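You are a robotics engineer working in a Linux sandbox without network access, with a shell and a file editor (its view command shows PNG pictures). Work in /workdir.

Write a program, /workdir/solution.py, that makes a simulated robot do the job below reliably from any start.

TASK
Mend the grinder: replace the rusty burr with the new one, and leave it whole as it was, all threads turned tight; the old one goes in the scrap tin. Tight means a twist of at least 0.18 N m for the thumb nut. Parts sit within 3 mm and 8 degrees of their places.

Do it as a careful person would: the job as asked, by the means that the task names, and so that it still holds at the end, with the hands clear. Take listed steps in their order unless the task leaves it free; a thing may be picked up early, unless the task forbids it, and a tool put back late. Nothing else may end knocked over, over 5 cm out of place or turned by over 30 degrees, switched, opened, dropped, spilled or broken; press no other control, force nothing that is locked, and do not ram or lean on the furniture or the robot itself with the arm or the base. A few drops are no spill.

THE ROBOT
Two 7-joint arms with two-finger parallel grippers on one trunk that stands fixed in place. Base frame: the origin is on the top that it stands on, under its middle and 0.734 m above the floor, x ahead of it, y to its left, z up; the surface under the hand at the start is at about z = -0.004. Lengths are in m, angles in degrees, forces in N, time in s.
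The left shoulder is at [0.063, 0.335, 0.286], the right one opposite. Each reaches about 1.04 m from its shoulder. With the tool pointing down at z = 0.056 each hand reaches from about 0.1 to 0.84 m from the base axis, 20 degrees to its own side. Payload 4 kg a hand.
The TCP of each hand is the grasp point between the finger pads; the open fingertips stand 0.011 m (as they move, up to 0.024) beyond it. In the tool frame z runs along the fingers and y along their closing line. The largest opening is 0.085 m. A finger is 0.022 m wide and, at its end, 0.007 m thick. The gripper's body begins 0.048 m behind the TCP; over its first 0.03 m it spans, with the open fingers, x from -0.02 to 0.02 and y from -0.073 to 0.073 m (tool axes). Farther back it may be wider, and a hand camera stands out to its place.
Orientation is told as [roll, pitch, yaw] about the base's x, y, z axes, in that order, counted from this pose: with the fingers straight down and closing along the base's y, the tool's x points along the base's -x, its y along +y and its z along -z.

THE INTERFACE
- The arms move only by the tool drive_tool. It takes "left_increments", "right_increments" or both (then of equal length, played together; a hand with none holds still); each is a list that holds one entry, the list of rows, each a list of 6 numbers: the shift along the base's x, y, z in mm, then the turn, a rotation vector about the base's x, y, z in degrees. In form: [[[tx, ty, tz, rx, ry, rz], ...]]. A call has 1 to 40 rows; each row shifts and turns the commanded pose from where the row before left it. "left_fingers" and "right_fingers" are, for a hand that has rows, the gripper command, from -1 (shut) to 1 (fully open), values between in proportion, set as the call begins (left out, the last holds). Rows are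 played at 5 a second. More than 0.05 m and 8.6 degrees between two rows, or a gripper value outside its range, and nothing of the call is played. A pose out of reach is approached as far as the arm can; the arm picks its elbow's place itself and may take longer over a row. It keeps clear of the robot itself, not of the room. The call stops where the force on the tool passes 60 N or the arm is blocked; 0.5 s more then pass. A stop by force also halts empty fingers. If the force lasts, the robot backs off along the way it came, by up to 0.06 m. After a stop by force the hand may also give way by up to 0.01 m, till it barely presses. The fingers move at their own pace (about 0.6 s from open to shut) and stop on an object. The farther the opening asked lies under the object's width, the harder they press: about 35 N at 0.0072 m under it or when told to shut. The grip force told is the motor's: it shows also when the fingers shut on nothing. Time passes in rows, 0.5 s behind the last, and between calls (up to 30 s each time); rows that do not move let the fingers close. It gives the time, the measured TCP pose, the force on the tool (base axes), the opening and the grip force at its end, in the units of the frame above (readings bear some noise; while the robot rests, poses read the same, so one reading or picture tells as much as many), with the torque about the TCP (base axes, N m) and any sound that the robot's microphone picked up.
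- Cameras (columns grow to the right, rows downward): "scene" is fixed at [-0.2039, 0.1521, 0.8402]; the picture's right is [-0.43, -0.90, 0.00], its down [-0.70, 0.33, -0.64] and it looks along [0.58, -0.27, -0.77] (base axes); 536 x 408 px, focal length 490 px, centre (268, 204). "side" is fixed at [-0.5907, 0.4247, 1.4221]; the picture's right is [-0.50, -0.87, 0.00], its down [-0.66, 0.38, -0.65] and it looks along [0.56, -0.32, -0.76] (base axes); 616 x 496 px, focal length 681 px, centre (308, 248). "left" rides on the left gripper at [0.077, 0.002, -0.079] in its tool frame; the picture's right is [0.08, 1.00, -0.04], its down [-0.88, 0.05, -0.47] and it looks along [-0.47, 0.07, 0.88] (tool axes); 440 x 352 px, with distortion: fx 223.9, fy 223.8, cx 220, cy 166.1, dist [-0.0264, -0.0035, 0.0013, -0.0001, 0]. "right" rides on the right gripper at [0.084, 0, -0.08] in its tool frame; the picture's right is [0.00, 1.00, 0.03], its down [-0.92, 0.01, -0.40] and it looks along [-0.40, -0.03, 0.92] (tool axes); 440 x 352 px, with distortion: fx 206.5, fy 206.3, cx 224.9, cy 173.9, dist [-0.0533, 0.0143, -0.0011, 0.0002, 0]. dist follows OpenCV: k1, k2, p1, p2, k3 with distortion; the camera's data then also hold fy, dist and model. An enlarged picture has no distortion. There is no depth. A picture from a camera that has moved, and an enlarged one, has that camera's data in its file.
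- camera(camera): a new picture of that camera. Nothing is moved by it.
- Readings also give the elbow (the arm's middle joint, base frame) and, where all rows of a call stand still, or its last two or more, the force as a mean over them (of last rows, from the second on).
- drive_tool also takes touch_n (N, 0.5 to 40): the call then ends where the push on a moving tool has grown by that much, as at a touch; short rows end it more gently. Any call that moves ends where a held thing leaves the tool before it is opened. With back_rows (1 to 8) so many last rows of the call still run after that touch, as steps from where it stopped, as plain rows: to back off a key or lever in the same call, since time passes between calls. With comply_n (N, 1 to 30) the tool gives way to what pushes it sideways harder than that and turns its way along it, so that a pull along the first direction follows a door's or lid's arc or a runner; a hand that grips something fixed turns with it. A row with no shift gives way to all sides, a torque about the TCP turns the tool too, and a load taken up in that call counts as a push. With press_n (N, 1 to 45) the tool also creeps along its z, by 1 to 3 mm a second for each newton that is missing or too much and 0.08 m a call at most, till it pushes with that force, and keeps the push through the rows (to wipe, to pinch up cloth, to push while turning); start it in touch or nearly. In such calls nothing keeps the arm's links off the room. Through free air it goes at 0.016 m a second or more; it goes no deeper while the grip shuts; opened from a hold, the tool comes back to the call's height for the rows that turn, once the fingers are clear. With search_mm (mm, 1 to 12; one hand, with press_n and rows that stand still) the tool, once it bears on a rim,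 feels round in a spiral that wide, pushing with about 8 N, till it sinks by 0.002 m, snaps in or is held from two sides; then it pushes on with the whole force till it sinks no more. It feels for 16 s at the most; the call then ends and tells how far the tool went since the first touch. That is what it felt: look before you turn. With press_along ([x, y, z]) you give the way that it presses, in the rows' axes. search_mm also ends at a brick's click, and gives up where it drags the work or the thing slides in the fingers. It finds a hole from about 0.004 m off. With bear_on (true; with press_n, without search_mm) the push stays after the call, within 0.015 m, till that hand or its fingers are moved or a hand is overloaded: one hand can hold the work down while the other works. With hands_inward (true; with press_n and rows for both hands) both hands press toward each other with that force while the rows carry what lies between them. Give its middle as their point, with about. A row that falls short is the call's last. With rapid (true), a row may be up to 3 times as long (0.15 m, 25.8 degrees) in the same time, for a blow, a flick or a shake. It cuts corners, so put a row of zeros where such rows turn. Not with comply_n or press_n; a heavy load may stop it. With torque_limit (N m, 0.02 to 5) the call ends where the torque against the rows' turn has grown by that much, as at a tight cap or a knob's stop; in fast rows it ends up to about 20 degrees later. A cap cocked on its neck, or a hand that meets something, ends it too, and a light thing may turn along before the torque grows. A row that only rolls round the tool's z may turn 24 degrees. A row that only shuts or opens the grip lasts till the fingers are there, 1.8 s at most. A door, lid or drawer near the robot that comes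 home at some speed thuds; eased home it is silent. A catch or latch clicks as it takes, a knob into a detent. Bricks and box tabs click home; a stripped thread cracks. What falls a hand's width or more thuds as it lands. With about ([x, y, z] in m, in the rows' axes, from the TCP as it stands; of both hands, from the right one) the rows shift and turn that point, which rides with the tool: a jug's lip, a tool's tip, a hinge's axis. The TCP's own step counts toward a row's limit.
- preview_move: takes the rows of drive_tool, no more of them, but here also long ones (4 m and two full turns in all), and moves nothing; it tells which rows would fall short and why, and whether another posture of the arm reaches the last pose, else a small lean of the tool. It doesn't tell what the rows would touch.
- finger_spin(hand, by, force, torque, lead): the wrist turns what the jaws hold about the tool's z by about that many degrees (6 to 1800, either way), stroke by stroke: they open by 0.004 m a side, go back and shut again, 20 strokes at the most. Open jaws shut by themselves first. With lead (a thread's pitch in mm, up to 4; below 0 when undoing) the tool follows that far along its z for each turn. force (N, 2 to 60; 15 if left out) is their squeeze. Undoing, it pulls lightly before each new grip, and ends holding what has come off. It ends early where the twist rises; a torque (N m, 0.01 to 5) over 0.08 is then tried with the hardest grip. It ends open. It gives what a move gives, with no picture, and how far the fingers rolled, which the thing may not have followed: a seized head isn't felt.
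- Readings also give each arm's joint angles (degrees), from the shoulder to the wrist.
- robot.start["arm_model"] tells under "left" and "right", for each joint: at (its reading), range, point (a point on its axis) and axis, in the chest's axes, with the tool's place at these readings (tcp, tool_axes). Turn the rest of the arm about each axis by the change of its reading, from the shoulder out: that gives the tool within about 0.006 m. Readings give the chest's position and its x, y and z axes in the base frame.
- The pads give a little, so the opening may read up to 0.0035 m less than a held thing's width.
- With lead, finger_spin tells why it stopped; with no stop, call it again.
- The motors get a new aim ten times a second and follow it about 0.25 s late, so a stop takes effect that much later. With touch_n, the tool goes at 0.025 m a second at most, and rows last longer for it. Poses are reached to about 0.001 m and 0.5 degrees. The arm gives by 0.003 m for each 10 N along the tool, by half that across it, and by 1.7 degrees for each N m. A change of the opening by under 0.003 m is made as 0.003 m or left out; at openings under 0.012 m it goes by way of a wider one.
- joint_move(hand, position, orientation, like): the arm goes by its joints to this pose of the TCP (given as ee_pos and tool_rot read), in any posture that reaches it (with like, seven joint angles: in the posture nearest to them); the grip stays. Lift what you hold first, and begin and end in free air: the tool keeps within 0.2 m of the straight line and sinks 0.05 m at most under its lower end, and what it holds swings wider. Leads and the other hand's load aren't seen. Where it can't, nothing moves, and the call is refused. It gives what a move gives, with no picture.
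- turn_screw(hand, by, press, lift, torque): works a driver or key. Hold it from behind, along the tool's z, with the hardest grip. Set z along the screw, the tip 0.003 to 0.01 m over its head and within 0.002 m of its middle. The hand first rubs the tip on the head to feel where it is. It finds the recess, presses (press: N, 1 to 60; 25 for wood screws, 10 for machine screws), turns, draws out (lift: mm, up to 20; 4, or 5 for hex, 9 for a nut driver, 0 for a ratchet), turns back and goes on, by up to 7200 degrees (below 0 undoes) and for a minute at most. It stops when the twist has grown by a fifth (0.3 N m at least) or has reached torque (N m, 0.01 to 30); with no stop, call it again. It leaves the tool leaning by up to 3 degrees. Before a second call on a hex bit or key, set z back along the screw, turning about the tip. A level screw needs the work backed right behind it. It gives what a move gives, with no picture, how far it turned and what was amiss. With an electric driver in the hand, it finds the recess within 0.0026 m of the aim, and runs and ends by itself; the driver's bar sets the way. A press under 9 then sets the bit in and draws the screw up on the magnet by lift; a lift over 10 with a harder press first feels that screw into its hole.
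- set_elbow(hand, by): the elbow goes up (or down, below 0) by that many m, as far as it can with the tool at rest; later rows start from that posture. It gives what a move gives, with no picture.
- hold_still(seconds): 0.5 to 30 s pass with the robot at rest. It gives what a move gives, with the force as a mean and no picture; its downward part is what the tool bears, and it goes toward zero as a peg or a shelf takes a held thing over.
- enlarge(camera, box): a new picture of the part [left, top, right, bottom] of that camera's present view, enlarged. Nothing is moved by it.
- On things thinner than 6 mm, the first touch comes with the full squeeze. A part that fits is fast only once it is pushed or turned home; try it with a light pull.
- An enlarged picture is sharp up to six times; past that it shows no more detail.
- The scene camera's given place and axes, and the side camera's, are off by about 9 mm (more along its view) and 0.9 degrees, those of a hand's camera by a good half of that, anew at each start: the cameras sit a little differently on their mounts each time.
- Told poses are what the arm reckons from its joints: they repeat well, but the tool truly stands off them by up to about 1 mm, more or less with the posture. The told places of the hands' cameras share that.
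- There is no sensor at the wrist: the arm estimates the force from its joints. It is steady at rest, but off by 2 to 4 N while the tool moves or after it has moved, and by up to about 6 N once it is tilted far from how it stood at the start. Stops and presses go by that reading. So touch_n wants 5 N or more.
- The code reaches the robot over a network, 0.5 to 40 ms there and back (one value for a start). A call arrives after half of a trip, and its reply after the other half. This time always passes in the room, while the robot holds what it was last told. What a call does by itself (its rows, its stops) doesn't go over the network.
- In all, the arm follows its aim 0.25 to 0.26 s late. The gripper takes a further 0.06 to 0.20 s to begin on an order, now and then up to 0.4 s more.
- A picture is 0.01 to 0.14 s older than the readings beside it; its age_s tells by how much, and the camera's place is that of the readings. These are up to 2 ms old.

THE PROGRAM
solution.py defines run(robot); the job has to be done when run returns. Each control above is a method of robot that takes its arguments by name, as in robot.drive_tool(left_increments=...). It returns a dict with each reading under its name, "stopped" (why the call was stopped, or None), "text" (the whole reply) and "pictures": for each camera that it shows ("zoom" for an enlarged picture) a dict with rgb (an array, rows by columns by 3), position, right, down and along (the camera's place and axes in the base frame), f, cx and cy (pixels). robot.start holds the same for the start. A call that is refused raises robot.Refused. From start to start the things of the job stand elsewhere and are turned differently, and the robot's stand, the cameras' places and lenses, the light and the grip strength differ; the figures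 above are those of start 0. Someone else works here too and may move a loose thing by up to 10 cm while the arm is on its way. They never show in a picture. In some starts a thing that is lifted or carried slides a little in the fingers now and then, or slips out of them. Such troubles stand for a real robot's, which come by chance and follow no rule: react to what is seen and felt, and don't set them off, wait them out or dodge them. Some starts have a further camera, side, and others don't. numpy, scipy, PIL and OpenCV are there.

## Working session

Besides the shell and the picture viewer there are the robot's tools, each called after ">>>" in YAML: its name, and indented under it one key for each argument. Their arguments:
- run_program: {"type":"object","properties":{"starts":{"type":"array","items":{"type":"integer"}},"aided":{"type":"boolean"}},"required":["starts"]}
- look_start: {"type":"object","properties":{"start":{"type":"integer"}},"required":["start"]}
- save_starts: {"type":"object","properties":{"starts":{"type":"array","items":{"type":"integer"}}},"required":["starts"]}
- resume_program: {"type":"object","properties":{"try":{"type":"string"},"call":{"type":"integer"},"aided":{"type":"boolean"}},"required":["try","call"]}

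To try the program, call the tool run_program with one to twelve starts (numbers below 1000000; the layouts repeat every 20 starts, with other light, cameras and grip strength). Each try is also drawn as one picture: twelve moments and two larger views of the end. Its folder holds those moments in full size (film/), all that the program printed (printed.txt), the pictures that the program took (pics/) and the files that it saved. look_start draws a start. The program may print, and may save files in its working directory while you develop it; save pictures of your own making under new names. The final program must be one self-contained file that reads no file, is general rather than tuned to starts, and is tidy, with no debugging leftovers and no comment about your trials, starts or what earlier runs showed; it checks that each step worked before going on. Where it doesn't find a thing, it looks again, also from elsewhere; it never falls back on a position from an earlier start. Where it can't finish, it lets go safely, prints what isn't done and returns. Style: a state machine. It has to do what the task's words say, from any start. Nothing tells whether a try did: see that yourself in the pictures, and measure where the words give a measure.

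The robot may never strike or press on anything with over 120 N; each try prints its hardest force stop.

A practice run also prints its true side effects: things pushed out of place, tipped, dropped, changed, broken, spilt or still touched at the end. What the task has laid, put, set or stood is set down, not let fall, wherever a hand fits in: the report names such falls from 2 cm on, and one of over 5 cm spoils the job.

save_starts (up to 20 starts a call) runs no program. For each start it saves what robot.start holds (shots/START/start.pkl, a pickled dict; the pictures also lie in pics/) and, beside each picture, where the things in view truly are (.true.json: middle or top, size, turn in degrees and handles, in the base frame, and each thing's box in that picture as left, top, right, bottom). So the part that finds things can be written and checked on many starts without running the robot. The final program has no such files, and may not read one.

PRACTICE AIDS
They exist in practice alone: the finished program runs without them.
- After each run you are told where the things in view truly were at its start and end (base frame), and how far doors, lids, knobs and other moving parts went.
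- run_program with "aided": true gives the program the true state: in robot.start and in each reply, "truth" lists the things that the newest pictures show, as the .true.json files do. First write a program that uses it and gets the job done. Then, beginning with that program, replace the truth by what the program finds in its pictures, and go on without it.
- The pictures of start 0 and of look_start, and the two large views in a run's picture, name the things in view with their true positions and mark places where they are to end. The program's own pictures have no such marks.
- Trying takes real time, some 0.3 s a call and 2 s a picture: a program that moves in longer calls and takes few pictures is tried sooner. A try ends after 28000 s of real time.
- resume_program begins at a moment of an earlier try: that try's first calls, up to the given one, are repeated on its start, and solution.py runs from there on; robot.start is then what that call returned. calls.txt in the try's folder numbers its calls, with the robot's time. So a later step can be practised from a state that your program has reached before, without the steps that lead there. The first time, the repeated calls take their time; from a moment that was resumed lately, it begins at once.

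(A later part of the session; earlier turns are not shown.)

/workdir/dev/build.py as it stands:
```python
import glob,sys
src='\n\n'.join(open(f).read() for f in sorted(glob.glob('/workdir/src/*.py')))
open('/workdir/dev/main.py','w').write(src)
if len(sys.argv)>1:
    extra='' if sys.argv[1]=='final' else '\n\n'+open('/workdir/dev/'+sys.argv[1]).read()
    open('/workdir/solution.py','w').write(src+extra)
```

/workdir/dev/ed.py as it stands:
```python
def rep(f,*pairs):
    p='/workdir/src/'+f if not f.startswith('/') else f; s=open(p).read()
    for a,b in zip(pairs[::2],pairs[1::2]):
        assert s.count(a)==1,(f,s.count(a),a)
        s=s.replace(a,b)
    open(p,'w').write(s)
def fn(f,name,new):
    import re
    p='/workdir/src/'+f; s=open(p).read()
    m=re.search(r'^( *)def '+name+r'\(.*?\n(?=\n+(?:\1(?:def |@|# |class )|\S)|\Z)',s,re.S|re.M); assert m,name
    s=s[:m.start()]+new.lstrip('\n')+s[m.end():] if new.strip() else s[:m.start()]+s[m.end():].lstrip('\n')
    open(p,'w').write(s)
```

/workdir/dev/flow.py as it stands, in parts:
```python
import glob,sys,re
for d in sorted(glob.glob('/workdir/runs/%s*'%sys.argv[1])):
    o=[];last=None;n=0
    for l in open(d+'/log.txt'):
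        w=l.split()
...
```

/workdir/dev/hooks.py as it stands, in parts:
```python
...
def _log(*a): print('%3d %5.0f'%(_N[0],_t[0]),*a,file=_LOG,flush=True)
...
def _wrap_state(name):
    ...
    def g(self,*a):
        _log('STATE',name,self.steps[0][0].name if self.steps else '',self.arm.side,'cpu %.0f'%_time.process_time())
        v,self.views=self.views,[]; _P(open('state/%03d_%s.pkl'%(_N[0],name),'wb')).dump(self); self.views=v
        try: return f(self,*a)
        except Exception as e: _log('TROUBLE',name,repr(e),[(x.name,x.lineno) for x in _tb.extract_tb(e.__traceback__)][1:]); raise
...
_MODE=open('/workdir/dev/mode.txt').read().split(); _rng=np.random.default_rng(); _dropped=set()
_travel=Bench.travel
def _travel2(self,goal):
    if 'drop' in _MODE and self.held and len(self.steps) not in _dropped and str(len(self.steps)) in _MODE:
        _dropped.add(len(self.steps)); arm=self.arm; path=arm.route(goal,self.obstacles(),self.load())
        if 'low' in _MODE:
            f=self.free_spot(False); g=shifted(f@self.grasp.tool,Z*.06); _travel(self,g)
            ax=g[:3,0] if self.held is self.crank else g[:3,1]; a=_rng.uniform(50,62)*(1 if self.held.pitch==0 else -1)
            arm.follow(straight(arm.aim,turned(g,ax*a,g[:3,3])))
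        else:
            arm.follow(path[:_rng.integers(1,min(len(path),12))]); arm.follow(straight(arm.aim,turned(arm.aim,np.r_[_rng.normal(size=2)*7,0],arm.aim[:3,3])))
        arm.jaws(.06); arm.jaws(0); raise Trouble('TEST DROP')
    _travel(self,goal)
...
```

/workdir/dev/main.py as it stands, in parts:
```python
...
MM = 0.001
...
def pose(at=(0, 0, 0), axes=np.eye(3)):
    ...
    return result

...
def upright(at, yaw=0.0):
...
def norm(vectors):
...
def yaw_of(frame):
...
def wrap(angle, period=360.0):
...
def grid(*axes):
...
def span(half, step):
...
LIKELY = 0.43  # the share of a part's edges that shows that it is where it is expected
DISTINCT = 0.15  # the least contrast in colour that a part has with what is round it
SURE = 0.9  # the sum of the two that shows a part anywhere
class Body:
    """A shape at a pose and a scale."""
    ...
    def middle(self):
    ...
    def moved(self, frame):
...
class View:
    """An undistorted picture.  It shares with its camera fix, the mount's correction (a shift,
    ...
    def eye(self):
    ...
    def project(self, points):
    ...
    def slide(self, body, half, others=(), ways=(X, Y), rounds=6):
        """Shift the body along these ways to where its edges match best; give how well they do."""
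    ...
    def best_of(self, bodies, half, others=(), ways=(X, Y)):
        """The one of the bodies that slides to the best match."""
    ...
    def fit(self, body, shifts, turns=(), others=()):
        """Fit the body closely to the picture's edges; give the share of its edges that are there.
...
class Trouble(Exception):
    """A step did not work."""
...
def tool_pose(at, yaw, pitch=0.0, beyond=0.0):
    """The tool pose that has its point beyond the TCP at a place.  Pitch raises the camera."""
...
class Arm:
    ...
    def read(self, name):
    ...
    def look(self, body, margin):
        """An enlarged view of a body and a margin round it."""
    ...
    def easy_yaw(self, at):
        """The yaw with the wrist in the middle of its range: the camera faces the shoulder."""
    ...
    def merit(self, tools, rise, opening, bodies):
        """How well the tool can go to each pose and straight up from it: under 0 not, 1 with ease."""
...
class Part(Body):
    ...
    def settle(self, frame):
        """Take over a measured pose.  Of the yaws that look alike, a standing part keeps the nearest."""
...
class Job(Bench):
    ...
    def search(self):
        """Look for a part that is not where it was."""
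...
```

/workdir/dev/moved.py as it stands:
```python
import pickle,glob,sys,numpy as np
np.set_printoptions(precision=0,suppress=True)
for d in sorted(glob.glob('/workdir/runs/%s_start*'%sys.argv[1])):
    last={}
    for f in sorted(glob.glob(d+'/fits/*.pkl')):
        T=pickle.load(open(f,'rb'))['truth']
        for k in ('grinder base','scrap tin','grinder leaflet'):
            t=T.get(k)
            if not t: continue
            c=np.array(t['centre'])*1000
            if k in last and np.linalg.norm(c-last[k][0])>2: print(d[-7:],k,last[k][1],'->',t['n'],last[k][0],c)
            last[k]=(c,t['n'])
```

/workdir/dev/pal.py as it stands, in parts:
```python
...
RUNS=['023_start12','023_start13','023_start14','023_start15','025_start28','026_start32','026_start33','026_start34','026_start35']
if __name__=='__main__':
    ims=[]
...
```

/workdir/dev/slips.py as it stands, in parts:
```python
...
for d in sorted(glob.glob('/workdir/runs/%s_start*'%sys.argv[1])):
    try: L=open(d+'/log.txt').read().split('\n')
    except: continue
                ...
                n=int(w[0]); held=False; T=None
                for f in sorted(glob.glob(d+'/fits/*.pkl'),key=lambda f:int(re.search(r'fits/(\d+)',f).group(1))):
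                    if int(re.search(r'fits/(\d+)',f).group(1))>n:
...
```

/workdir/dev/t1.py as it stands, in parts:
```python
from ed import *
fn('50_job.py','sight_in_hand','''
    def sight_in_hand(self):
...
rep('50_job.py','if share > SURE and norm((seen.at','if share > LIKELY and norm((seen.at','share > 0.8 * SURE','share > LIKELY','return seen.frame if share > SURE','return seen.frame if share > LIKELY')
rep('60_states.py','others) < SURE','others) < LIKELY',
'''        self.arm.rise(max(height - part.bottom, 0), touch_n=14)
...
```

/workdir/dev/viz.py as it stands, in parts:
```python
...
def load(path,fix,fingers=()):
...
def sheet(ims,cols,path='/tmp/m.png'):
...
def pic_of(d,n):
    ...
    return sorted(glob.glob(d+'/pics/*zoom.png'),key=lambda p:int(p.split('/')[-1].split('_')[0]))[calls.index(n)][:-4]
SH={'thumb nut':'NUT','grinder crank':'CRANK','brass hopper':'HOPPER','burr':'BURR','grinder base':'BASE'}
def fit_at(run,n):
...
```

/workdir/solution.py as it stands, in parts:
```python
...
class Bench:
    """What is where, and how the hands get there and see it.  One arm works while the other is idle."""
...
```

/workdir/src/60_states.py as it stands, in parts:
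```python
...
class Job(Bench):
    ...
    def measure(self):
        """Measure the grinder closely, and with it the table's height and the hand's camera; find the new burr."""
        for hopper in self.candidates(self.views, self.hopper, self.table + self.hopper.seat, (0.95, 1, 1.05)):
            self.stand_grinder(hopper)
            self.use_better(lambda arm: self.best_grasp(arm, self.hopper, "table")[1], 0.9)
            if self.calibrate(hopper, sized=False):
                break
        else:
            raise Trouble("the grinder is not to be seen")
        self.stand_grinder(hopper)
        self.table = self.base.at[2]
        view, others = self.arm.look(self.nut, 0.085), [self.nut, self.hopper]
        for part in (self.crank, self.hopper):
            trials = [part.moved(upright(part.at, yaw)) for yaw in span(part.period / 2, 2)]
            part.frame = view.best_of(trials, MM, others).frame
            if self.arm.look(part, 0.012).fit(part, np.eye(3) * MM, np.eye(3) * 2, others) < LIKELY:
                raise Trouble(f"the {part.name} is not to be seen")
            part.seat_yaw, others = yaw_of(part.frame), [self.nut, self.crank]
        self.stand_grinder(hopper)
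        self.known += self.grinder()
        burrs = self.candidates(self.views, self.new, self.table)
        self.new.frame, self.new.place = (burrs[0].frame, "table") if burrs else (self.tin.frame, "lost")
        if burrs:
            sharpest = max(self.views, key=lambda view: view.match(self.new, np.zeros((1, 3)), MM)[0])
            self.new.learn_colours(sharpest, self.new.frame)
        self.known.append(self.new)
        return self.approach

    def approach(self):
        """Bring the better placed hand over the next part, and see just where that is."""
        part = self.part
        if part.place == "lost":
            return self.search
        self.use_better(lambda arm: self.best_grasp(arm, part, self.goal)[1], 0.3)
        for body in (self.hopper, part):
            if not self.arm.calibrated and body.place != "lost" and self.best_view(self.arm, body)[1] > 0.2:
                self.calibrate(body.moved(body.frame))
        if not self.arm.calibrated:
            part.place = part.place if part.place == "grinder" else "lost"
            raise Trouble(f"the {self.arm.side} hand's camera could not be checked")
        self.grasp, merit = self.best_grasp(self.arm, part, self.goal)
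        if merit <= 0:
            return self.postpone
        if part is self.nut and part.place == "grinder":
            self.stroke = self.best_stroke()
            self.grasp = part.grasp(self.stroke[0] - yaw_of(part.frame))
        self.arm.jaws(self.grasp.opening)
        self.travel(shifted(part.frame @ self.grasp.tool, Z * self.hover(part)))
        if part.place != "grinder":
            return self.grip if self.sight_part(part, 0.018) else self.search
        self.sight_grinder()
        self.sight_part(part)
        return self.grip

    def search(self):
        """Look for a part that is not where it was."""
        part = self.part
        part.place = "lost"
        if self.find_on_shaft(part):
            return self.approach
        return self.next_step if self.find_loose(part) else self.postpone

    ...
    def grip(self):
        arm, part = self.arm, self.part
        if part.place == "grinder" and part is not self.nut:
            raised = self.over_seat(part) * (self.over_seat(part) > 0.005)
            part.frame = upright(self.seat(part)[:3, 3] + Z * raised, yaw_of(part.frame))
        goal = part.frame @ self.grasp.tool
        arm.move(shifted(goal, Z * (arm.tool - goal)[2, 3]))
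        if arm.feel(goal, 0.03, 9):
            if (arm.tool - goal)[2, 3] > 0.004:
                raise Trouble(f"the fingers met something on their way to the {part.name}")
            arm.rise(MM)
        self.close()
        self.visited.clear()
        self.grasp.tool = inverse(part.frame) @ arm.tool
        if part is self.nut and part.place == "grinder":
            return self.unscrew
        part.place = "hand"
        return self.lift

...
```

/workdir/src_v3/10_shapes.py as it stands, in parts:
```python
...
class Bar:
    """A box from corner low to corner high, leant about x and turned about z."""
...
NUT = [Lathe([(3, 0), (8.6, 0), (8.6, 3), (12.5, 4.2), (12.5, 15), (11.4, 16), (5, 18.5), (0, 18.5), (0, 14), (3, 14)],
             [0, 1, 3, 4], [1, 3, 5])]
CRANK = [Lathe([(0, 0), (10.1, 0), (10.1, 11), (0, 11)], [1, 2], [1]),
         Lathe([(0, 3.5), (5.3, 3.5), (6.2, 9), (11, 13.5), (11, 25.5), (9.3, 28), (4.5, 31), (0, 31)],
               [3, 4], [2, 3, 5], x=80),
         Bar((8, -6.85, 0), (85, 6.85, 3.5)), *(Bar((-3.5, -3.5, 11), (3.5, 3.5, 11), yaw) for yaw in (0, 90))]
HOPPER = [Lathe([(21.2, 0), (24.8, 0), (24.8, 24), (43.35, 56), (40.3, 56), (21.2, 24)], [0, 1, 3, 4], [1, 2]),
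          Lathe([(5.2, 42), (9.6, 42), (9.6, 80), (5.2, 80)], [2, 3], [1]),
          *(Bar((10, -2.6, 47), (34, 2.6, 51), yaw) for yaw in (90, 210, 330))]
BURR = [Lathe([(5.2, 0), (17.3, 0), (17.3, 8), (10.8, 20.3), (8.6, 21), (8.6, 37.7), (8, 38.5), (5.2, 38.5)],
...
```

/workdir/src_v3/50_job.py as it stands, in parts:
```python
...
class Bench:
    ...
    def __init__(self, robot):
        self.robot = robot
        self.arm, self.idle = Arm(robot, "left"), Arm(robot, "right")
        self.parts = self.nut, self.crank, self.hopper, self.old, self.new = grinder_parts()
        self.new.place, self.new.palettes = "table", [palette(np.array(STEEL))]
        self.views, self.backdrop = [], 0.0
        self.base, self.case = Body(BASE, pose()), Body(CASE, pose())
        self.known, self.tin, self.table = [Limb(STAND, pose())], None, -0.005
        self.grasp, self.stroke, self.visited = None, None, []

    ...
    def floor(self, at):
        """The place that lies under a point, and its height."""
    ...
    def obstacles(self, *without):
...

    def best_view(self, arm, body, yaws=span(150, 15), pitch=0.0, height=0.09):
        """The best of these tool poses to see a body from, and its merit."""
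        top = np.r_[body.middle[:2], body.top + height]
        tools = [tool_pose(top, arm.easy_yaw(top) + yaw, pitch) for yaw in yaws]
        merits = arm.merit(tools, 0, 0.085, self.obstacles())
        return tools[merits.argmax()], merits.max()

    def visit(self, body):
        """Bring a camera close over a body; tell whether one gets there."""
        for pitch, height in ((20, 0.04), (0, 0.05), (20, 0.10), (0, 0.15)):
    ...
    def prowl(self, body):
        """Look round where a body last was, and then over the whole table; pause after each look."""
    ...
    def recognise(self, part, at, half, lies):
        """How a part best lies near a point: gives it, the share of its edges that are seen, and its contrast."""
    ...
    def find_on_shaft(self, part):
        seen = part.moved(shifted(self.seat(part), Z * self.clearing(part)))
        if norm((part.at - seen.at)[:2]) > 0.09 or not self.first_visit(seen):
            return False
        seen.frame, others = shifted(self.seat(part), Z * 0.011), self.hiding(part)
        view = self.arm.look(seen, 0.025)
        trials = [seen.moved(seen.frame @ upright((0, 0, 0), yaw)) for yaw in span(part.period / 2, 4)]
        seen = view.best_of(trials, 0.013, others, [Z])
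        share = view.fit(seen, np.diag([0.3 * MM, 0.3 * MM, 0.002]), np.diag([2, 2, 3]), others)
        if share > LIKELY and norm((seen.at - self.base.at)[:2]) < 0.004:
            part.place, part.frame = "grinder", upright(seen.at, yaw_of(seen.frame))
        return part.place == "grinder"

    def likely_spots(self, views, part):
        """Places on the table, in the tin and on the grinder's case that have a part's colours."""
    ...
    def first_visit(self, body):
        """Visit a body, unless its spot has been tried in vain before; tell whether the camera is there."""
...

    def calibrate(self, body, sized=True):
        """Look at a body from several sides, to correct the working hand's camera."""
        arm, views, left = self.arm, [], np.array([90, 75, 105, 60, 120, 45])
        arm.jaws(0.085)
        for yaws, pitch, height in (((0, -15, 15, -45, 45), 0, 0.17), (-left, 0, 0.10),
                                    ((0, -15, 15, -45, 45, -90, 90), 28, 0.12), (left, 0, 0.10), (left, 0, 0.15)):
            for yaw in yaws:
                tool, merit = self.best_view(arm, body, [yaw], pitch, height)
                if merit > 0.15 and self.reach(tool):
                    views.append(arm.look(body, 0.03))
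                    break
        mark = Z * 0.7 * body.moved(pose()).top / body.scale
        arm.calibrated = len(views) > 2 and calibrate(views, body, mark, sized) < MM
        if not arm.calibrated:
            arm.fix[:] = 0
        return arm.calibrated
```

View /tmp/m.png

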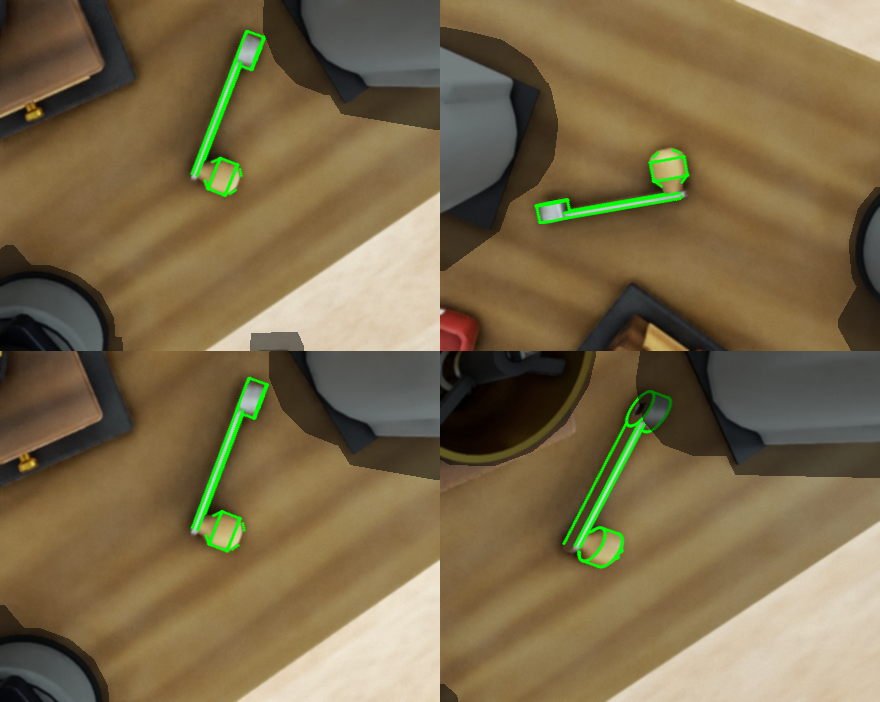

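```bash
cd /workdir/dev && python - <<'E'
from ed import rep, fn
fn('50_job.py','best_view','''
    def best_view(self, arm, body, yaws=span(150, 15), pitch=0.0, height=0.09):
        """The best tool pose to see a body from, and its merit.  Where room is short, it is a little aside."""
        top, asides = np.r_[body.middle[:2], body.top + height], grid([0, -0.04], [0, -0.06, 0.06], [0])
        tools = [tool_pose(top, arm.easy_yaw(top) + yaw, pitch) @ pose(aside) for aside in asides for yaw in yaws]
        merits = arm.merit(tools, 0, 0.085, self.obstacles())
        merits[len(yaws):] = np.minimum(merits, 0.22 + 0.01 * merits)[len(yaws):]
        return tools[merits.argmax()], merits.max()
''')
fn('50_job.py','first_visit','''
    def untried(self, body):
        """Whether a body's spot has not been tried since the last grip; from now on it has."""
        self.tried.append(body.middle)
        return all(norm(body.middle - spot) > 0.015 for spot in self.tried[:-1])
''')
fn('50_job.py','find_loose','''
    def find_loose(self, part, far):
        """Look for a part up to that far from where it was, whether it stands, lies or leans on something."""
        for views in self.prowl(part):
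            found = [self.recognise(part, spot, 0.8 * part.radius, part.lies)
                     for spot in self.likely_spots(views, part) if norm((spot - part.at)[:2]) < far]
            for guess, _, colour in sorted(found, key=lambda entry: -sum(entry[1:])):
                if colour > DISTINCT and self.untried(guess):
                    close, half = self.visit(guess), 0.007 + 0.4 * part.radius
                    body, share, colour = self.recognise(part, guess.middle, half, part.lies + part.leans)
                    if share > LIKELY and colour > DISTINCT and share + colour > SURE:
                        part.place = self.floor(body.middle)[0]
                        part.settle(body.frame)
                        return True
                    if not close:
                        self.tried.pop()
        self.tried.clear()
        return False
''')
rep('50_job.py','or not self.first_visit(seen):','or not self.untried(seen) or not self.visit(seen):',
 'self.grasp, self.stroke, self.visited = None, None, []','self.grasp, self.stroke, self.tried = None, None, []')
rep('60_states.py','self.visited.clear()','self.tried.clear()',
'''        return self.next_step if self.find_loose(part) else self.postpone''',
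'''        far = 0.35 + 0.05 * self.setbacks if len(part.palettes) > 1 else np.inf
        return self.next_step if self.find_loose(part, far) else self.postpone''',
'''        for body in (self.hopper, part):
            if not self.arm.calibrated and body.place != "lost" and self.best_view(self.arm, body)[1] > 0.2:
                self.calibrate(body.moved(body.frame))
        if not self.arm.calibrated:
''','''        if not self.arm.calibrated and not any(map(self.calibrate, self.landmarks())):
''',
'''        view, others = self.arm.look(self.nut, 0.085), [self.nut, self.hopper]
        for part in (self.crank, self.hopper):
            trials = [part.moved(upright(part.at, yaw)) for yaw in span(part.period / 2, 2)]
            part.frame = view.best_of(trials, MM, others).frame
            if self.arm.look(part, 0.012).fit(part, np.eye(3) * MM, np.eye(3) * 2, others) < LIKELY:
                raise Trouble(f"the {part.name} is not to be seen")
            part.seat_yaw, others = yaw_of(part.frame), [self.nut, self.crank]
''','''        others = [self.nut, self.hopper]
        for part, pointer, margin in ((self.crank, CRANK, 0.05), (self.hopper, SPOKES, 0.005)):
            trials = [Body(pointer, upright(part.at, yaw), part.scale) for yaw in span(part.period / 2, 2)]
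            part.frame = self.arm.look(hopper, margin).best_of(trials, MM, others).frame
            if self.arm.look(part, 0.012).fit(part, np.eye(3) * MM, np.eye(3) * 2, others) < LIKELY:
                raise Trouble(f"the {part.name} is not to be seen")
            part.seat_yaw, others = yaw_of(part.frame), [self.nut, self.crank]
''')
rep('10_shapes.py','''HOPPER = [Lathe''','''SPOKES = [Bar((10, -2.6, 47), (34, 2.6, 51), yaw) for yaw in (90, 210, 330)]
HOPPER = [Lathe''','''[2, 3], [1]),
          *(Bar((10, -2.6, 47), (34, 2.6, 51), yaw) for yaw in (90, 210, 330))]''','''[2, 3], [1]), *SPOKES]''')
rep('50_job.py','''    def calibrate(self, body, sized=True):''','''    def landmarks(self):
        """Copies of the measured bodies that the working hand can see well."""
        marker = self.hopper if self.hopper.place == "grinder" else self.base
        loose = sorted((part for part in self.parts if part.place == "table"), key=lambda part: -part.top)
        return (body.moved(body.frame) for body in (marker, *loose) if self.best_view(self.arm, body)[1] > 0.2)

    def calibrate(self, body, sized=True):''')
E
cd /workdir; python dev/build.py; cd dev; cat > spk.py <<'E'
from viz import *
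import re
for d in sorted(glob.glob('/workdir/runs/02[15-7]_start*')):
    L=[l for l in open(d+'/log.txt') if 'fit measure' in l]
    if len(L)<2: continue
    nc,nh=int(L[0].split()[0]),int(L[1].split()[0]); run=d.split('/')[-1]
    _,crank,_=fit_at(run,nc); v,h,r=fit_at(run,nh)
    nut=Body(NUT,upright(h.at+Z*(176.5-85)*MM*h.scale),h.scale)
    trials=[Body(SPOKES,upright(h.at,y),h.scale) for y in span(60,2)]
    sc=np.array([v.slide(t,MM,[nut,crank]) for t in trials]); ys=span(60,2)
    ty=r['truth']['brass hopper']['yaw']; far=abs(wrap(ys-ty,120))>10
    print(run,'err %.0f'%wrap(ys[sc.argmax()]-ty,120),'%.2f vs %.2f'%(sc[~far].max(),sc[far].max()),end=' | ')
E
python spk.py
```

```text
025_start16 err -1 0.68 vs 0.20 | 025_start17 err 1 0.58 vs 0.18 | 025_start18 err 0 0.70 vs 0.21 | 025_start19 err 0 0.51 vs 0.18 | 025_start25 err 1 0.72 vs 0.18 | 025_start26 err 1 0.72 vs 0.23 | 025_start28 err -1 0.60 vs 0.25 | 025_start31 err -1 0.60 vs 0.23 | 026_start32 err -2 0.64 vs 0.19 | 026_start33 err -1 0.56 vs 0.16 | 026_start34 err 0 0.52 vs 0.28 | 026_start35 err 0 0.61 vs 0.16 | 027_start40 err -1 0.75 vs 0.19 | 027_start41 err 1 0.60 vs 0.16 | 027_start42 err 1 0.59 vs 0.26 | 027_start43 err 0 0.53 vs 0.27 | 027_start44 err 0 0.53 vs 0.23 | 027_start45 err -1 0.63 vs 0.18 | 027_start47 err 0 0.67 vs 0.23 | 027_start49 err 0 0.74 vs 0.18 | 027_start50 err -1 0.53 vs 0.23 | 027_start52 err 0 0.59 vs 0.17 | 
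```

```bash
cd /workdir/dev && python - <<'E'
from ed import rep, fn
rep('60_states.py','''        far = 0.35 + 0.05 * self.setbacks if len(part.palettes) > 1 else np.inf
''','''        far = np.inf if part is self.new else 0.3 + 0.06 * self.setbacks
''',
'''        for part, pointer, margin in ((self.crank, CRANK, 0.05), (self.hopper, SPOKES, 0.005)):
''','''        for part, pointer, view in ((self.crank, CRANK, self.arm.look(self.nut, 0.085)),
                                    (self.hopper, SPOKES, self.arm.look(hopper, 0.012))):
''','self.arm.look(hopper, margin).best_of','view.best_of')
rep('/workdir/dev/hooks.py',"""    if 'drop' in _MODE and self.held and len(self.steps) not in _dropped and str(len(self.steps)) in _MODE:""",
"""    if 'drop' in _MODE and self.held and len(self.steps) not in _dropped and str(len(self.steps)) in _WHEN:""",
"_travel=Bench.travel\n","""_travel=Bench.travel
_WHEN=[m for m in _MODE if m.isdigit()]
for _m in _MODE:
    if _m.startswith('pick'): _WHEN=list(_rng.choice(_WHEN,int(_m[4:]),replace=False))
class _Cap(BaseException): pass
_STEP=[8,0]
""",
"        _log('STATE',name,","""        if len(self.steps)!=_STEP[0]: _STEP[:]=len(self.steps),_N[0]
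        if _N[0]-_STEP[1]>330+130*(_STEP[0] in (8,1)) and name!='give_up': self.setbacks=99
        _log('STATE',name,""")
E
cd /workdir; echo "drop pick3 8 7 6 5 4 3 2 1" > dev/mode.txt; python dev/build.py hooks.py; python -m pyflakes solution.py 2>/dev/null | head
```

```text
(no output)
```

>>> run_program:
  starts: [53,54,55,56,57,58,60,61,62,63]
  aided: true

```text
start 53: the program ran to its end; ended at 1525 s after 880 calls; force stops 0; side effects: ml crank was dropped, not set down; ml hopper was dropped, not set down; ml nut was dropped, not set down; picture: runs/028_start53/film.png
truly, at the start (base frame, m): grinder base middle [0.263, 0.1, 0.091], turned -81.0 degrees; burr middle [0.187, 0.254, 0.016], turned -102.0 degrees; brass hopper middle [0.263, 0.1, 0.122], turned -81.0 degrees; grinder crank middle [0.27, 0.06, 0.177], turned -81.0 degrees; thumb nut middle [0.263, 0.1, 0.183], turned 84.0 degrees; rusty burr middle [0.263, 0.1, 0.101], turned -81.0 degrees; scrap top [0.213, -0.169, 0.001], turned -80.0 degrees; grinder leaflet middle [0.519, 0.039, 0.129], turned -93.0 degrees; scrap tin middle [0.213, -0.169, 0.009], turned -80.0 degrees
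truly, at the end (base frame, m): grinder base middle [0.264, 0.101, 0.091], turned -82.0 degrees; burr middle [0.264, 0.101, 0.101], turned 77.0 degrees; brass hopper middle [0.264, 0.101, 0.122], turned -81.0 degrees; grinder crank middle [0.27, 0.06, 0.175], turned -82.0 degrees; thumb nut middle [0.035, 0.047, 0.006], turned 136.0 degrees; rusty burr middle [0.213, -0.169, 0.02], turned -83.0 degrees; scrap top [0.213, -0.169, 0.001], turned -80.0 degrees; grinder leaflet middle [0.519, 0.039, 0.129], turned -93.0 degrees
Not done: thumb nut to the grinder

start 54: the program ran to its end; ended at 1417 s after 859 calls; force stops 0; side effects: none; picture: runs/028_start54/film.png
truly, at the start (base frame, m): grinder base middle [0.557, 0.024, 0.089], turned 86.0 degrees; burr middle [0.418, -0.26, 0.016], turned 69.0 degrees; brass hopper middle [0.557, 0.024, 0.119], turned 86.0 degrees; grinder crank middle [0.56, 0.063, 0.172], turned 86.0 degrees; thumb nut middle [0.557, 0.024, 0.178], turned -82.0 degrees; rusty burr middle [0.557, 0.024, 0.099], turned 86.0 degrees; scrap top [0.398, 0.195, 0.001], turned 92.0 degrees; grinder leaflet middle [0.217, 0.014, 0.13], turned 88.0 degrees
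truly, at the end (base frame, m): grinder base middle [0.557, 0.023, 0.089], turned 86.0 degrees; burr middle [0.558, 0.024, 0.099], turned 72.0 degrees; brass hopper middle [0.558, 0.024, 0.119], turned 85.0 degrees; grinder crank middle [0.56, 0.064, 0.171], turned 86.0 degrees; thumb nut middle [0.549, 0.006, 0.122], turned -30.0 degrees; rusty burr middle [0.399, 0.196, 0.02], turned 133.0 degrees; scrap top [0.398, 0.195, 0.001], turned 92.0 degrees; grinder leaflet middle [0.217, 0.014, 0.13], turned 88.0 degrees
Not done: thumb nut to the grinder

start 55: the program ran to its end; ended at 1480 s after 851 calls; force stops 0; side effects: none; picture: runs/028_start55/film.png
truly, at the start (base frame, m): grinder base middle [0.229, -0.022, 0.086], turned -90.0 degrees; burr middle [0.186, 0.217, 0.013], turned -97.0 degrees; brass hopper middle [0.229, -0.022, 0.116], turned -90.0 degrees; grinder crank middle [0.229, -0.061, 0.17], turned -90.0 degrees; thumb nut middle [0.229, -0.022, 0.175], turned -90.0 degrees; rusty burr middle [0.229, -0.022, 0.096], turned -90.0 degrees; scrap top [0.168, -0.199, -0.002], turned -105.0 degrees; grinder leaflet middle [0.47, 0.069, 0.127], turned -97.0 degrees; scrap tin middle [0.168, -0.199, 0.007], turned -105.0 degrees
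truly, at the end (base frame, m): grinder base middle [0.225, -0.024, 0.086], turned -93.0 degrees; burr middle [0.226, -0.024, 0.096], turned 81.0 degrees; brass hopper middle [0.226, -0.024, 0.116], turned -48.0 degrees; grinder crank middle [0.223, -0.064, 0.17], turned -94.0 degrees; thumb nut middle [0.225, -0.024, 0.175], turned 21.0 degrees; rusty burr middle [0.168, -0.199, 0.017], turned -105.0 degrees; scrap top [0.168, -0.199, -0.002], turned -105.0 degrees
The grinder is mended.

start 56: the program ran to its end; ended at 751 s after 502 calls; force stops 0; side effects: ml burr old was dropped, not set down; picture: runs/028_start56/film.png
truly, at the start (base frame, m): grinder base middle [0.169, -0.081, 0.086], turned -127.0 degrees; burr middle [0.202, 0.167, 0.013], turned -63.0 degrees; brass hopper middle [0.169, -0.081, 0.115], turned -127.0 degrees; grinder crank middle [0.145, -0.113, 0.169], turned -127.0 degrees; thumb nut middle [0.169, -0.081, 0.174], turned -127.0 degrees; rusty burr middle [0.169, -0.081, 0.095], turned -127.0 degrees; scrap top [0.186, -0.269, -0.002], turned -74.0 degrees; grinder leaflet middle [0.487, 0.024, 0.127], turned -106.0 degrees
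truly, at the end (base frame, m): grinder base middle [0.169, -0.082, 0.086], turned -127.0 degrees; burr middle [0.202, 0.167, 0.013], turned -63.0 degrees; brass hopper middle [0.328, 0.178, 0.033], turned -60.0 degrees; grinder crank middle [0.032, 0.169, 0.009], turned 165.0 degrees; thumb nut middle [0.289, 0.058, 0.003], turned 109.0 degrees; rusty burr middle [0.261, -0.258, 0.008], turned 170.0 degrees; scrap top [0.186, -0.269, -0.002], turned -74.0 degrees; scrap tin middle [0.186, -0.269, 0.008], turned -74.0 degrees; grinder leaflet middle [0.487, 0.024, 0.127], turned -106.0 degrees
Not done: rusty burr to the tin; new burr to the grinder; hopper to the grinder; crank to the grinder; thumb nut to the grinder

start 57: the program ran to its end; ended at 1031 s after 639 calls; force stops 0; side effects: ml burr old was dropped, not set down; picture: runs/028_start57/film.png
truly, at the start (base frame, m): grinder base middle [0.21, -0.077, 0.093], turned -97.0 degrees; burr middle [0.207, 0.181, 0.016], turned -76.0 degrees; brass hopper middle [0.21, -0.077, 0.125], turned -97.0 degrees; grinder crank middle [0.205, -0.119, 0.18], turned -97.0 degrees; thumb nut middle [0.21, -0.077, 0.189], turned -22.0 degrees; rusty burr middle [0.21, -0.077, 0.104], turned -97.0 degrees; scrap top [0.205, -0.25, 0.001], turned -78.0 degrees; grinder leaflet middle [0.427, 0.03, 0.129], turned -99.0 degrees; scrap tin middle [0.205, -0.25, 0.01], turned -78.0 degrees
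truly, at the end (base frame, m): grinder base middle [0.21, -0.077, 0.093], turned -97.0 degrees; burr middle [0.207, 0.181, 0.016], turned -76.0 degrees; brass hopper middle [0.151, 0.083, 0.038], turned 44.0 degrees; grinder crank middle [0.018, 0.161, 0.012], turned -110.0 degrees; thumb nut middle [0.251, 0.082, 0.006], turned 98.0 degrees; rusty burr middle [0.303, -0.143, 0.011], turned -23.0 degrees; scrap top [0.202, -0.253, 0.001], turned -77.0 degrees; grinder leaflet middle [0.432, 0.031, 0.129], turned -97.0 degrees
Not done: rusty burr to the tin; new burr to the grinder; hopper to the grinder; crank to the grinder; thumb nut to the grinder

start 58: the program ran to its end; ended at 1184 s after 578 calls; force stops 0; side effects: none; picture: runs/028_start58/film.png
truly, at the start (base frame, m): grinder base middle [0.054, -0.188, 0.081], turned -104.0 degrees; burr middle [0.234, 0.109, 0.009], turned -106.0 degrees; brass hopper middle [0.054, -0.188, 0.11], turned -104.0 degrees; grinder crank middle [0.044, -0.226, 0.162], turned -104.0 degrees; thumb nut middle [0.054, -0.188, 0.169], turned 168.0 degrees; rusty burr middle [0.054, -0.188, 0.09], turned -104.0 degrees; scrap top [0.222, -0.338, -0.006], turned -83.0 degrees; grinder leaflet middle [0.468, -0.098, 0.123], turned -107.0 degrees
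truly, at the end (base frame, m): grinder base middle [0.053, -0.188, 0.081], turned -104.0 degrees; burr middle [0.234, 0.109, 0.009], turned -106.0 degrees; brass hopper middle [0.041, -0.187, 0.115], turned -131.0 degrees; grinder crank middle [0.174, -0.017, 0.005], turned 119.0 degrees; thumb nut middle [0.234, -0.169, -0.001], turned 159.0 degrees; rusty burr middle [0.054, -0.189, 0.09], turned -122.0 degrees; scrap top [0.222, -0.338, -0.006], turned -83.0 degrees; scrap tin middle [0.222, -0.338, 0.003], turned -83.0 degrees
Not done: rusty burr to the tin; hopper to the table; new burr to the grinder; hopper to the grinder; crank to the grinder; thumb nut to the grinder

start 60: the program ran to its end; ended at 1152 s after 695 calls; force stops 0; side effects: none; picture: runs/028_start60/film.png
truly, at the start (base frame, m): grinder base middle [0.201, -0.014, 0.088], turned -57.0 degrees; burr middle [0.248, 0.098, 0.015], turned -84.0 degrees; brass hopper middle [0.201, -0.014, 0.118], turned -57.0 degrees; grinder crank middle [0.223, -0.048, 0.173], turned -57.0 degrees; thumb nut middle [0.201, -0.014, 0.178], turned -57.0 degrees; rusty burr middle [0.201, -0.014, 0.098], turned -57.0 degrees; scrap top [0.273, -0.336, 0.0], turned -83.0 degrees; grinder leaflet middle [0.467, -0.178, 0.129], turned -80.0 degrees; scrap tin middle [0.273, -0.336, 0.008], turned -83.0 degrees
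truly, at the end (base frame, m): 
Not done: thumb nut to the table; new burr to the grinder; hopper to the grinder; crank to the grinder; thumb nut to the grinder

start 61: the program ran to its end; ended at 1489 s after 874 calls; force stops 0; side effects: ml nut on the floor; ml burr was dropped, not set down; ml crank was dropped, not set down; ml nut was dropped, not set down; picture: runs/028_start61/film.png
truly, at the start (base frame, m): grinder base middle [0.246, 0.026, 0.095], turned -131.0 degrees; burr middle [0.238, 0.226, 0.018], turned -54.0 degrees; brass hopper middle [0.246, 0.026, 0.127], turned -131.0 degrees; grinder crank middle [0.218, -0.006, 0.182], turned -131.0 degrees; thumb nut middle [0.246, 0.026, 0.191], turned -58.0 degrees; rusty burr middle [0.246, 0.026, 0.106], turned -131.0 degrees; scrap top [0.25, -0.194, 0.002], turned -60.0 degrees; grinder leaflet middle [0.52, 0.006, 0.131], turned -91.0 degrees; scrap tin middle [0.25, -0.194, 0.011], turned -60.0 degrees
truly, at the end (base frame, m): grinder base middle [0.246, 0.026, 0.095], turned -131.0 degrees; burr middle [0.246, 0.026, 0.106], turned -78.0 degrees; brass hopper middle [0.246, 0.026, 0.127], turned -130.0 degrees; grinder crank middle [0.219, -0.006, 0.182], turned -131.0 degrees; thumb nut middle [-0.959, -0.829, -0.719], turned 50.0 degrees; rusty burr middle [0.251, -0.194, 0.022], turned -3.0 degrees; scrap top [0.25, -0.194, 0.002], turned -60.0 degrees; grinder leaflet middle [0.52, 0.006, 0.131], turned -91.0 degrees
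Not done: thumb nut to the grinder

start 62: the program ran to its end; ended at 2369 s after 979 calls; force stops 0; side effects: none; picture: runs/028_start62/film.png
truly, at the start (base frame, m): grinder base middle [0.469, 0.017, 0.089], turned 111.0 degrees; burr middle [0.431, -0.191, 0.011], turned 81.0 degrees; brass hopper middle [0.469, 0.017, 0.12], turned 111.0 degrees; grinder crank middle [0.454, 0.056, 0.176], turned 111.0 degrees; thumb nut middle [0.469, 0.017, 0.185], turned -153.0 degrees; rusty burr middle [0.469, 0.017, 0.099], turned 111.0 degrees; scrap top [0.407, 0.19, -0.004], turned 79.0 degrees; grinder leaflet middle [0.207, -0.016, 0.124], turned 100.0 degrees; scrap tin middle [0.407, 0.19, 0.005], turned 79.0 degrees
truly, at the end (base frame, m): grinder base middle [0.47, 0.017, 0.089], turned 111.0 degrees; burr middle [0.431, -0.191, 0.011], turned 82.0 degrees; brass hopper middle [0.03, -0.183, 0.033], turned 15.0 degrees; grinder crank middle [0.415, -0.2, 0.002], turned 89.0 degrees; thumb nut middle [0.211, 0.277, 0.001], turned -31.0 degrees; rusty burr middle [0.406, 0.188, 0.016], turned 51.0 degrees; scrap top [0.407, 0.19, -0.004], turned 79.0 degrees; grinder leaflet middle [0.207, -0.016, 0.124], turned 100.0 degrees
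Not done: crank to the table; new burr to the grinder; hopper to the grinder; crank to the grinder; thumb nut to the grinder

start 63: the program ran to its end; ended at 1798 s after 865 calls; force stops 0; side effects: none; picture: runs/028_start63/film.png
truly, at the start (base frame, m): grinder base middle [0.603, 0.042, 0.087], turned 94.0 degrees; burr middle [0.478, -0.188, 0.011], turned 86.0 degrees; brass hopper middle [0.603, 0.042, 0.118], turned 94.0 degrees; grinder crank middle [0.601, 0.083, 0.172], turned 93.0 degrees; thumb nut middle [0.603, 0.042, 0.18], turned 107.0 degrees; rusty burr middle [0.603, 0.042, 0.097], turned 94.0 degrees; scrap top [0.429, 0.215, -0.004], turned 86.0 degrees; grinder leaflet middle [0.204, 0.016, 0.124], turned 89.0 degrees; scrap tin middle [0.429, 0.215, 0.005], turned 86.0 degrees
truly, at the end (base frame, m): grinder base middle [0.603, 0.042, 0.087], turned 94.0 degrees; burr middle [0.478, -0.188, 0.011], turned 86.0 degrees; brass hopper middle [0.464, -0.079, 0.032], turned 75.0 degrees; grinder crank middle [0.39, 0.18, 0.006], turned -87.0 degrees; thumb nut middle [0.389, 0.013, 0.001], turned 155.0 degrees; rusty burr middle [0.416, 0.228, 0.015], turned -75.0 degrees; scrap top [0.416, 0.228, -0.004], turned 83.0 degrees; grinder leaflet middle [0.203, 0.016, 0.124], turned 89.0 degrees
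Not done: crank to the table; new burr to the grinder; hopper to the grinder; crank to the grinder; thumb nut to the grinder
```

```bash
cd /workdir; python dev/flow.py 028 | grep -E "^028|TEST" | cut -c1-520; python dev/moved.py 028
```

```text
028_start53 1525s 
  HOPPER set_157 !161:set_<TEST DROP> sear164 set_194 
  CRANK sear333 moun349 !353:moun<TEST DROP> sear356 moun374 
  THUMB NUT moun396 !400:moun<TEST DROP> sear403 post416 !416:post<the thumb nut cannot be seen or reached> sear419 post505 !505:post<the thumb nut cannot be seen or reached> sear508 post536 !536:post<the thumb nut cannot be seen or reached> sear539 post627 !627:post<the thumb nut cannot be seen or reached> sear630 post658 !658:post<the thumb nut cannot be seen or reached> sear661 post753 !753:post<the thumb nut cannot be seen or reached>
028_start54 1417s 
  HOPPER set_157 !161:set_<TEST DROP> sear164 set_224 
  CRANK moun306 !310:moun<TEST DROP> sear313 moun334 
  THUMB NUT moun356 !360:moun<TEST DROP> sear363 moun378 !398:scre<the thumb nut is not on the shaft> !408:grip<the fingers missed the thumb nut> sear411 post500 !500:post<the thumb nut cannot be seen or reached> sear503 post589 !589:post<the thumb nut cannot be seen or reached> sear592 !602:grip<the fingers missed the thumb nut> sear606 post685 !685:post<the thumb nut cannot be seen or reached> sear688 post771 !771:post<the thumb nut cannot be seen or reached> sear774
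028_start55 1480s 
  THUMB NUT set_141 !145:set_<TEST DROP> sear148 post260 
  HOPPER set_408 !412:set_<TEST DROP> sear415 set_440 
  HOPPER moun561 !565:moun<TEST DROP> sear568 set_583 set_607 moun632 
028_start56 752s 
  RUSTY BURR set_210 !214:set_<TEST DROP> sear217 post226 !226:post<the rusty burr cannot be seen or reached> sear229 post338 !338:post<the rusty burr cannot be seen or reached> sear341 post356 !356:post<the rusty burr cannot be seen or reached> sear359 post487 !487:post<the rusty burr cannot be seen or reached> sear490 give500
028_start57 1031s 
  CRANK set_135 !139:set_<TEST DROP> sear142 set_213 set_239 
  RUSTY BURR set_321 !325:set_<TEST DROP> sear328 post341 !341:post<the rusty burr cannot be seen or reached> sear344 post480 !480:post<the rusty burr cannot be seen or reached> sear483 post498 !498:post<the rusty burr cannot be seen or reached> sear501 post637 !637:post<the rusty burr cannot be seen or reached> give637
028_start58 1184s 
  HOPPER set_250 !254:set_<TEST DROP> sear257 sear285 !292:sear<the hand did not follow> sear295 sear379 !448:sear<there is no clear way for the hand> sear451 post553 
028_start60 1152s 
  THUMB NUT set_135 !139:set_<TEST DROP> sear142 post151 
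  RUSTY BURR set_248 !252:set_<TEST DROP> sear255 set_291 
028_start61 1489s 
  CRANK set_141 !145:set_<TEST DROP> sear148 
  NEW BURR !291:appr<the hand did not follow> moun312 !316:moun<TEST DROP> sear319 moun338 
  THUMB NUT moun433 !437:moun<TEST DROP> sear440 post523 !523:post<the thumb nut cannot be seen or reached> sear526 post615 !615:post<the thumb nut cannot be seen or reached> sear618 post695 !695:post<the thumb nut cannot be seen or reached> sear698 post789 !789:post<the thumb nut cannot be seen or reached> sear792 post872 !872:post<the thumb nut cannot be seen or reached> give872
028_start62 2369s 
  CRANK set_138 !142:set_<TEST DROP> sear145 !187:grip<the fingers met something on their way to the cr> !195:grip<the fingers met something on their way to the cr> sear198 post305 
  RUSTY BURR set_552 !556:set_<TEST DROP> sear559 set_578 
028_start63 1798s 
  CRANK set_161 !165:set_<TEST DROP> sear168 post189 
  RUSTY BURR set_230 !234:set_<TEST DROP> sear237 !287:grip<the fingers met something on their way to the ru> !295:grip<the fingers met something on their way to the ru> sear298 post433 !433:post<the rusty burr cannot be seen or reached> sear436 !464:grip<the fingers met something on their way to the ru> set_474 set_494 set_514 
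start55 grinder base 812 -> 818 [228. -23.  86.] [226. -24.  86.]
start57 scrap tin 321 -> 335 [ 205. -250.   10.] [ 202. -253.   10.]
start57 grinder leaflet 321 -> 335 [427.  30. 129.] [432.  31. 129.]
start63 scrap tin 161 -> 171 [429. 215.   5.] [416. 228.   5.]
```

```bash
cd /workdir/dev && cat > rest.py <<'E'
from viz import *
import re
N={'thumb nut':'thumb nut','crank':'grinder crank','hopper':'brass hopper','rusty burr':'rusty burr','new burr':'burr'}
def drops(d):
    part=None;out=[];L=open(d+'/log.txt').read().split('\n')
    for i,l in enumerate(L):
        w=l.split()
        if 'STATE' in l:
            part=' '.join(w[4:-3])
            if out and out[-1][2] is None and w[3]=='grip': out[-1][2]=int(w[0])
        if 'TROUBLE' in l and ('TEST DROP' in l or 'held thing left' in l): out.append([part,int(w[0]),None])
    return [(p,a,b or 10**6) for p,a,b in out]
def shot(d,part,a,b):
    best=None
    for f in glob.glob(d+'/fits/*.pkl'):
        m=re.search(r'fits/(\d+)\.pkl',f)
        if not m or not a<int(m.group(1))<=b: continue
        n=int(m.group(1)); r=pickle.load(open(f,'rb')); t=r['truth'].get(N[part])
        if not t or t['n']!=n: continue
        p=json.load(open(pic_of(d,n)+'.json')); p['rgb']=np.zeros((352,440,3)); v=View(p,r['fix']); c=np.array(t['centre'])
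        sc=norm(c-v.eye)+.002*norm(v.project(c)-[220,176])
        if best is None or sc<best[0]: best=(sc,n,t)
    return best
if __name__=='__main__':
    ims=[]
    for d in sorted(glob.glob('/workdir/runs/%s*'%sys.argv[1])):
        for part,a,b in drops(d):
            s=shot(d,part,a,min(b,a+200))
            print(d[-2:],part,a,b,s and (s[1],s[2]['centre'],s[2]['tilt']))
            if s:
                im=cv2.resize(cv2.imread(pic_of(d,s[1])+'.png'),None,fx=.55,fy=.55,interpolation=cv2.INTER_AREA); cv2.putText(im,'%s %s %d t%d'%(d[-2:],part,s[1],s[2]['tilt']),(3,14),0,.5,(255,255,0),1); ims.append(im)
    sheet(ims,6)
E
python rest.py 028
```

```text
53 hopper 161 190 (190, [0.353, -0.29, 0.033], 71)
53 crank 353 369 (366, [0.228, 0.246, 0.012], 0)
53 thumb nut 400 1000000 (416, [0.035, 0.047, 0.006], 180)
54 hopper 161 219 (181, [0.559, 0.01, 0.129], 10)
54 crank 310 329 (326, [0.415, -0.026, 0.012], 0)
54 thumb nut 360 373 (370, [0.482, -0.145, 0.006], 180)
55 thumb nut 145 284 (283, [0.235, -0.004, 0.118], 123)
55 hopper 412 436 (436, [0.216, 0.101, 0.03], 71)
55 hopper 565 579 (579, [0.187, 0.204, 0.032], 144)
56 rusty burr 214 1000000 (356, [0.261, -0.258, 0.008], 107)
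57 crank 139 209 (209, [0.137, -0.347, 0.007], 90)
57 rusty burr 325 1000000 (498, [0.303, -0.143, 0.011], 107)
58 hopper 254 1000000 (285, [0.042, -0.191, 0.115], 20)
60 thumb nut 139 157 None
60 rusty burr 252 286 None
61 crank 145 198 (192, [0.121, -0.127, 0.014], 0)Traceback (most recent call last):
  File "/workdir/dev/rest.py", line 28, in <module>
    s=shot(d,part,a,min(b,a+200))
  File "/workdir/dev/rest.py", line 20, in shot
    p=json.load(open(pic_of(d,n)+'.json')); p['rgb']=np.zeros((352,440,3)); v=View(p,r['fix']); c=np.array(t['centre'])
                     ~~~~~~^^^^^
  File "/workdir/dev/viz.py", line 26, in pic_of
    return sorted(glob.glob(d+'/pics/*zoom.png'),key=lambda p:int(p.split('/')[-1].split('_')[0]))[calls.index(n)][:-4]
                                                                                                   ~~~~~~~~~~~^^^
ValueError: 329 is not in list
```

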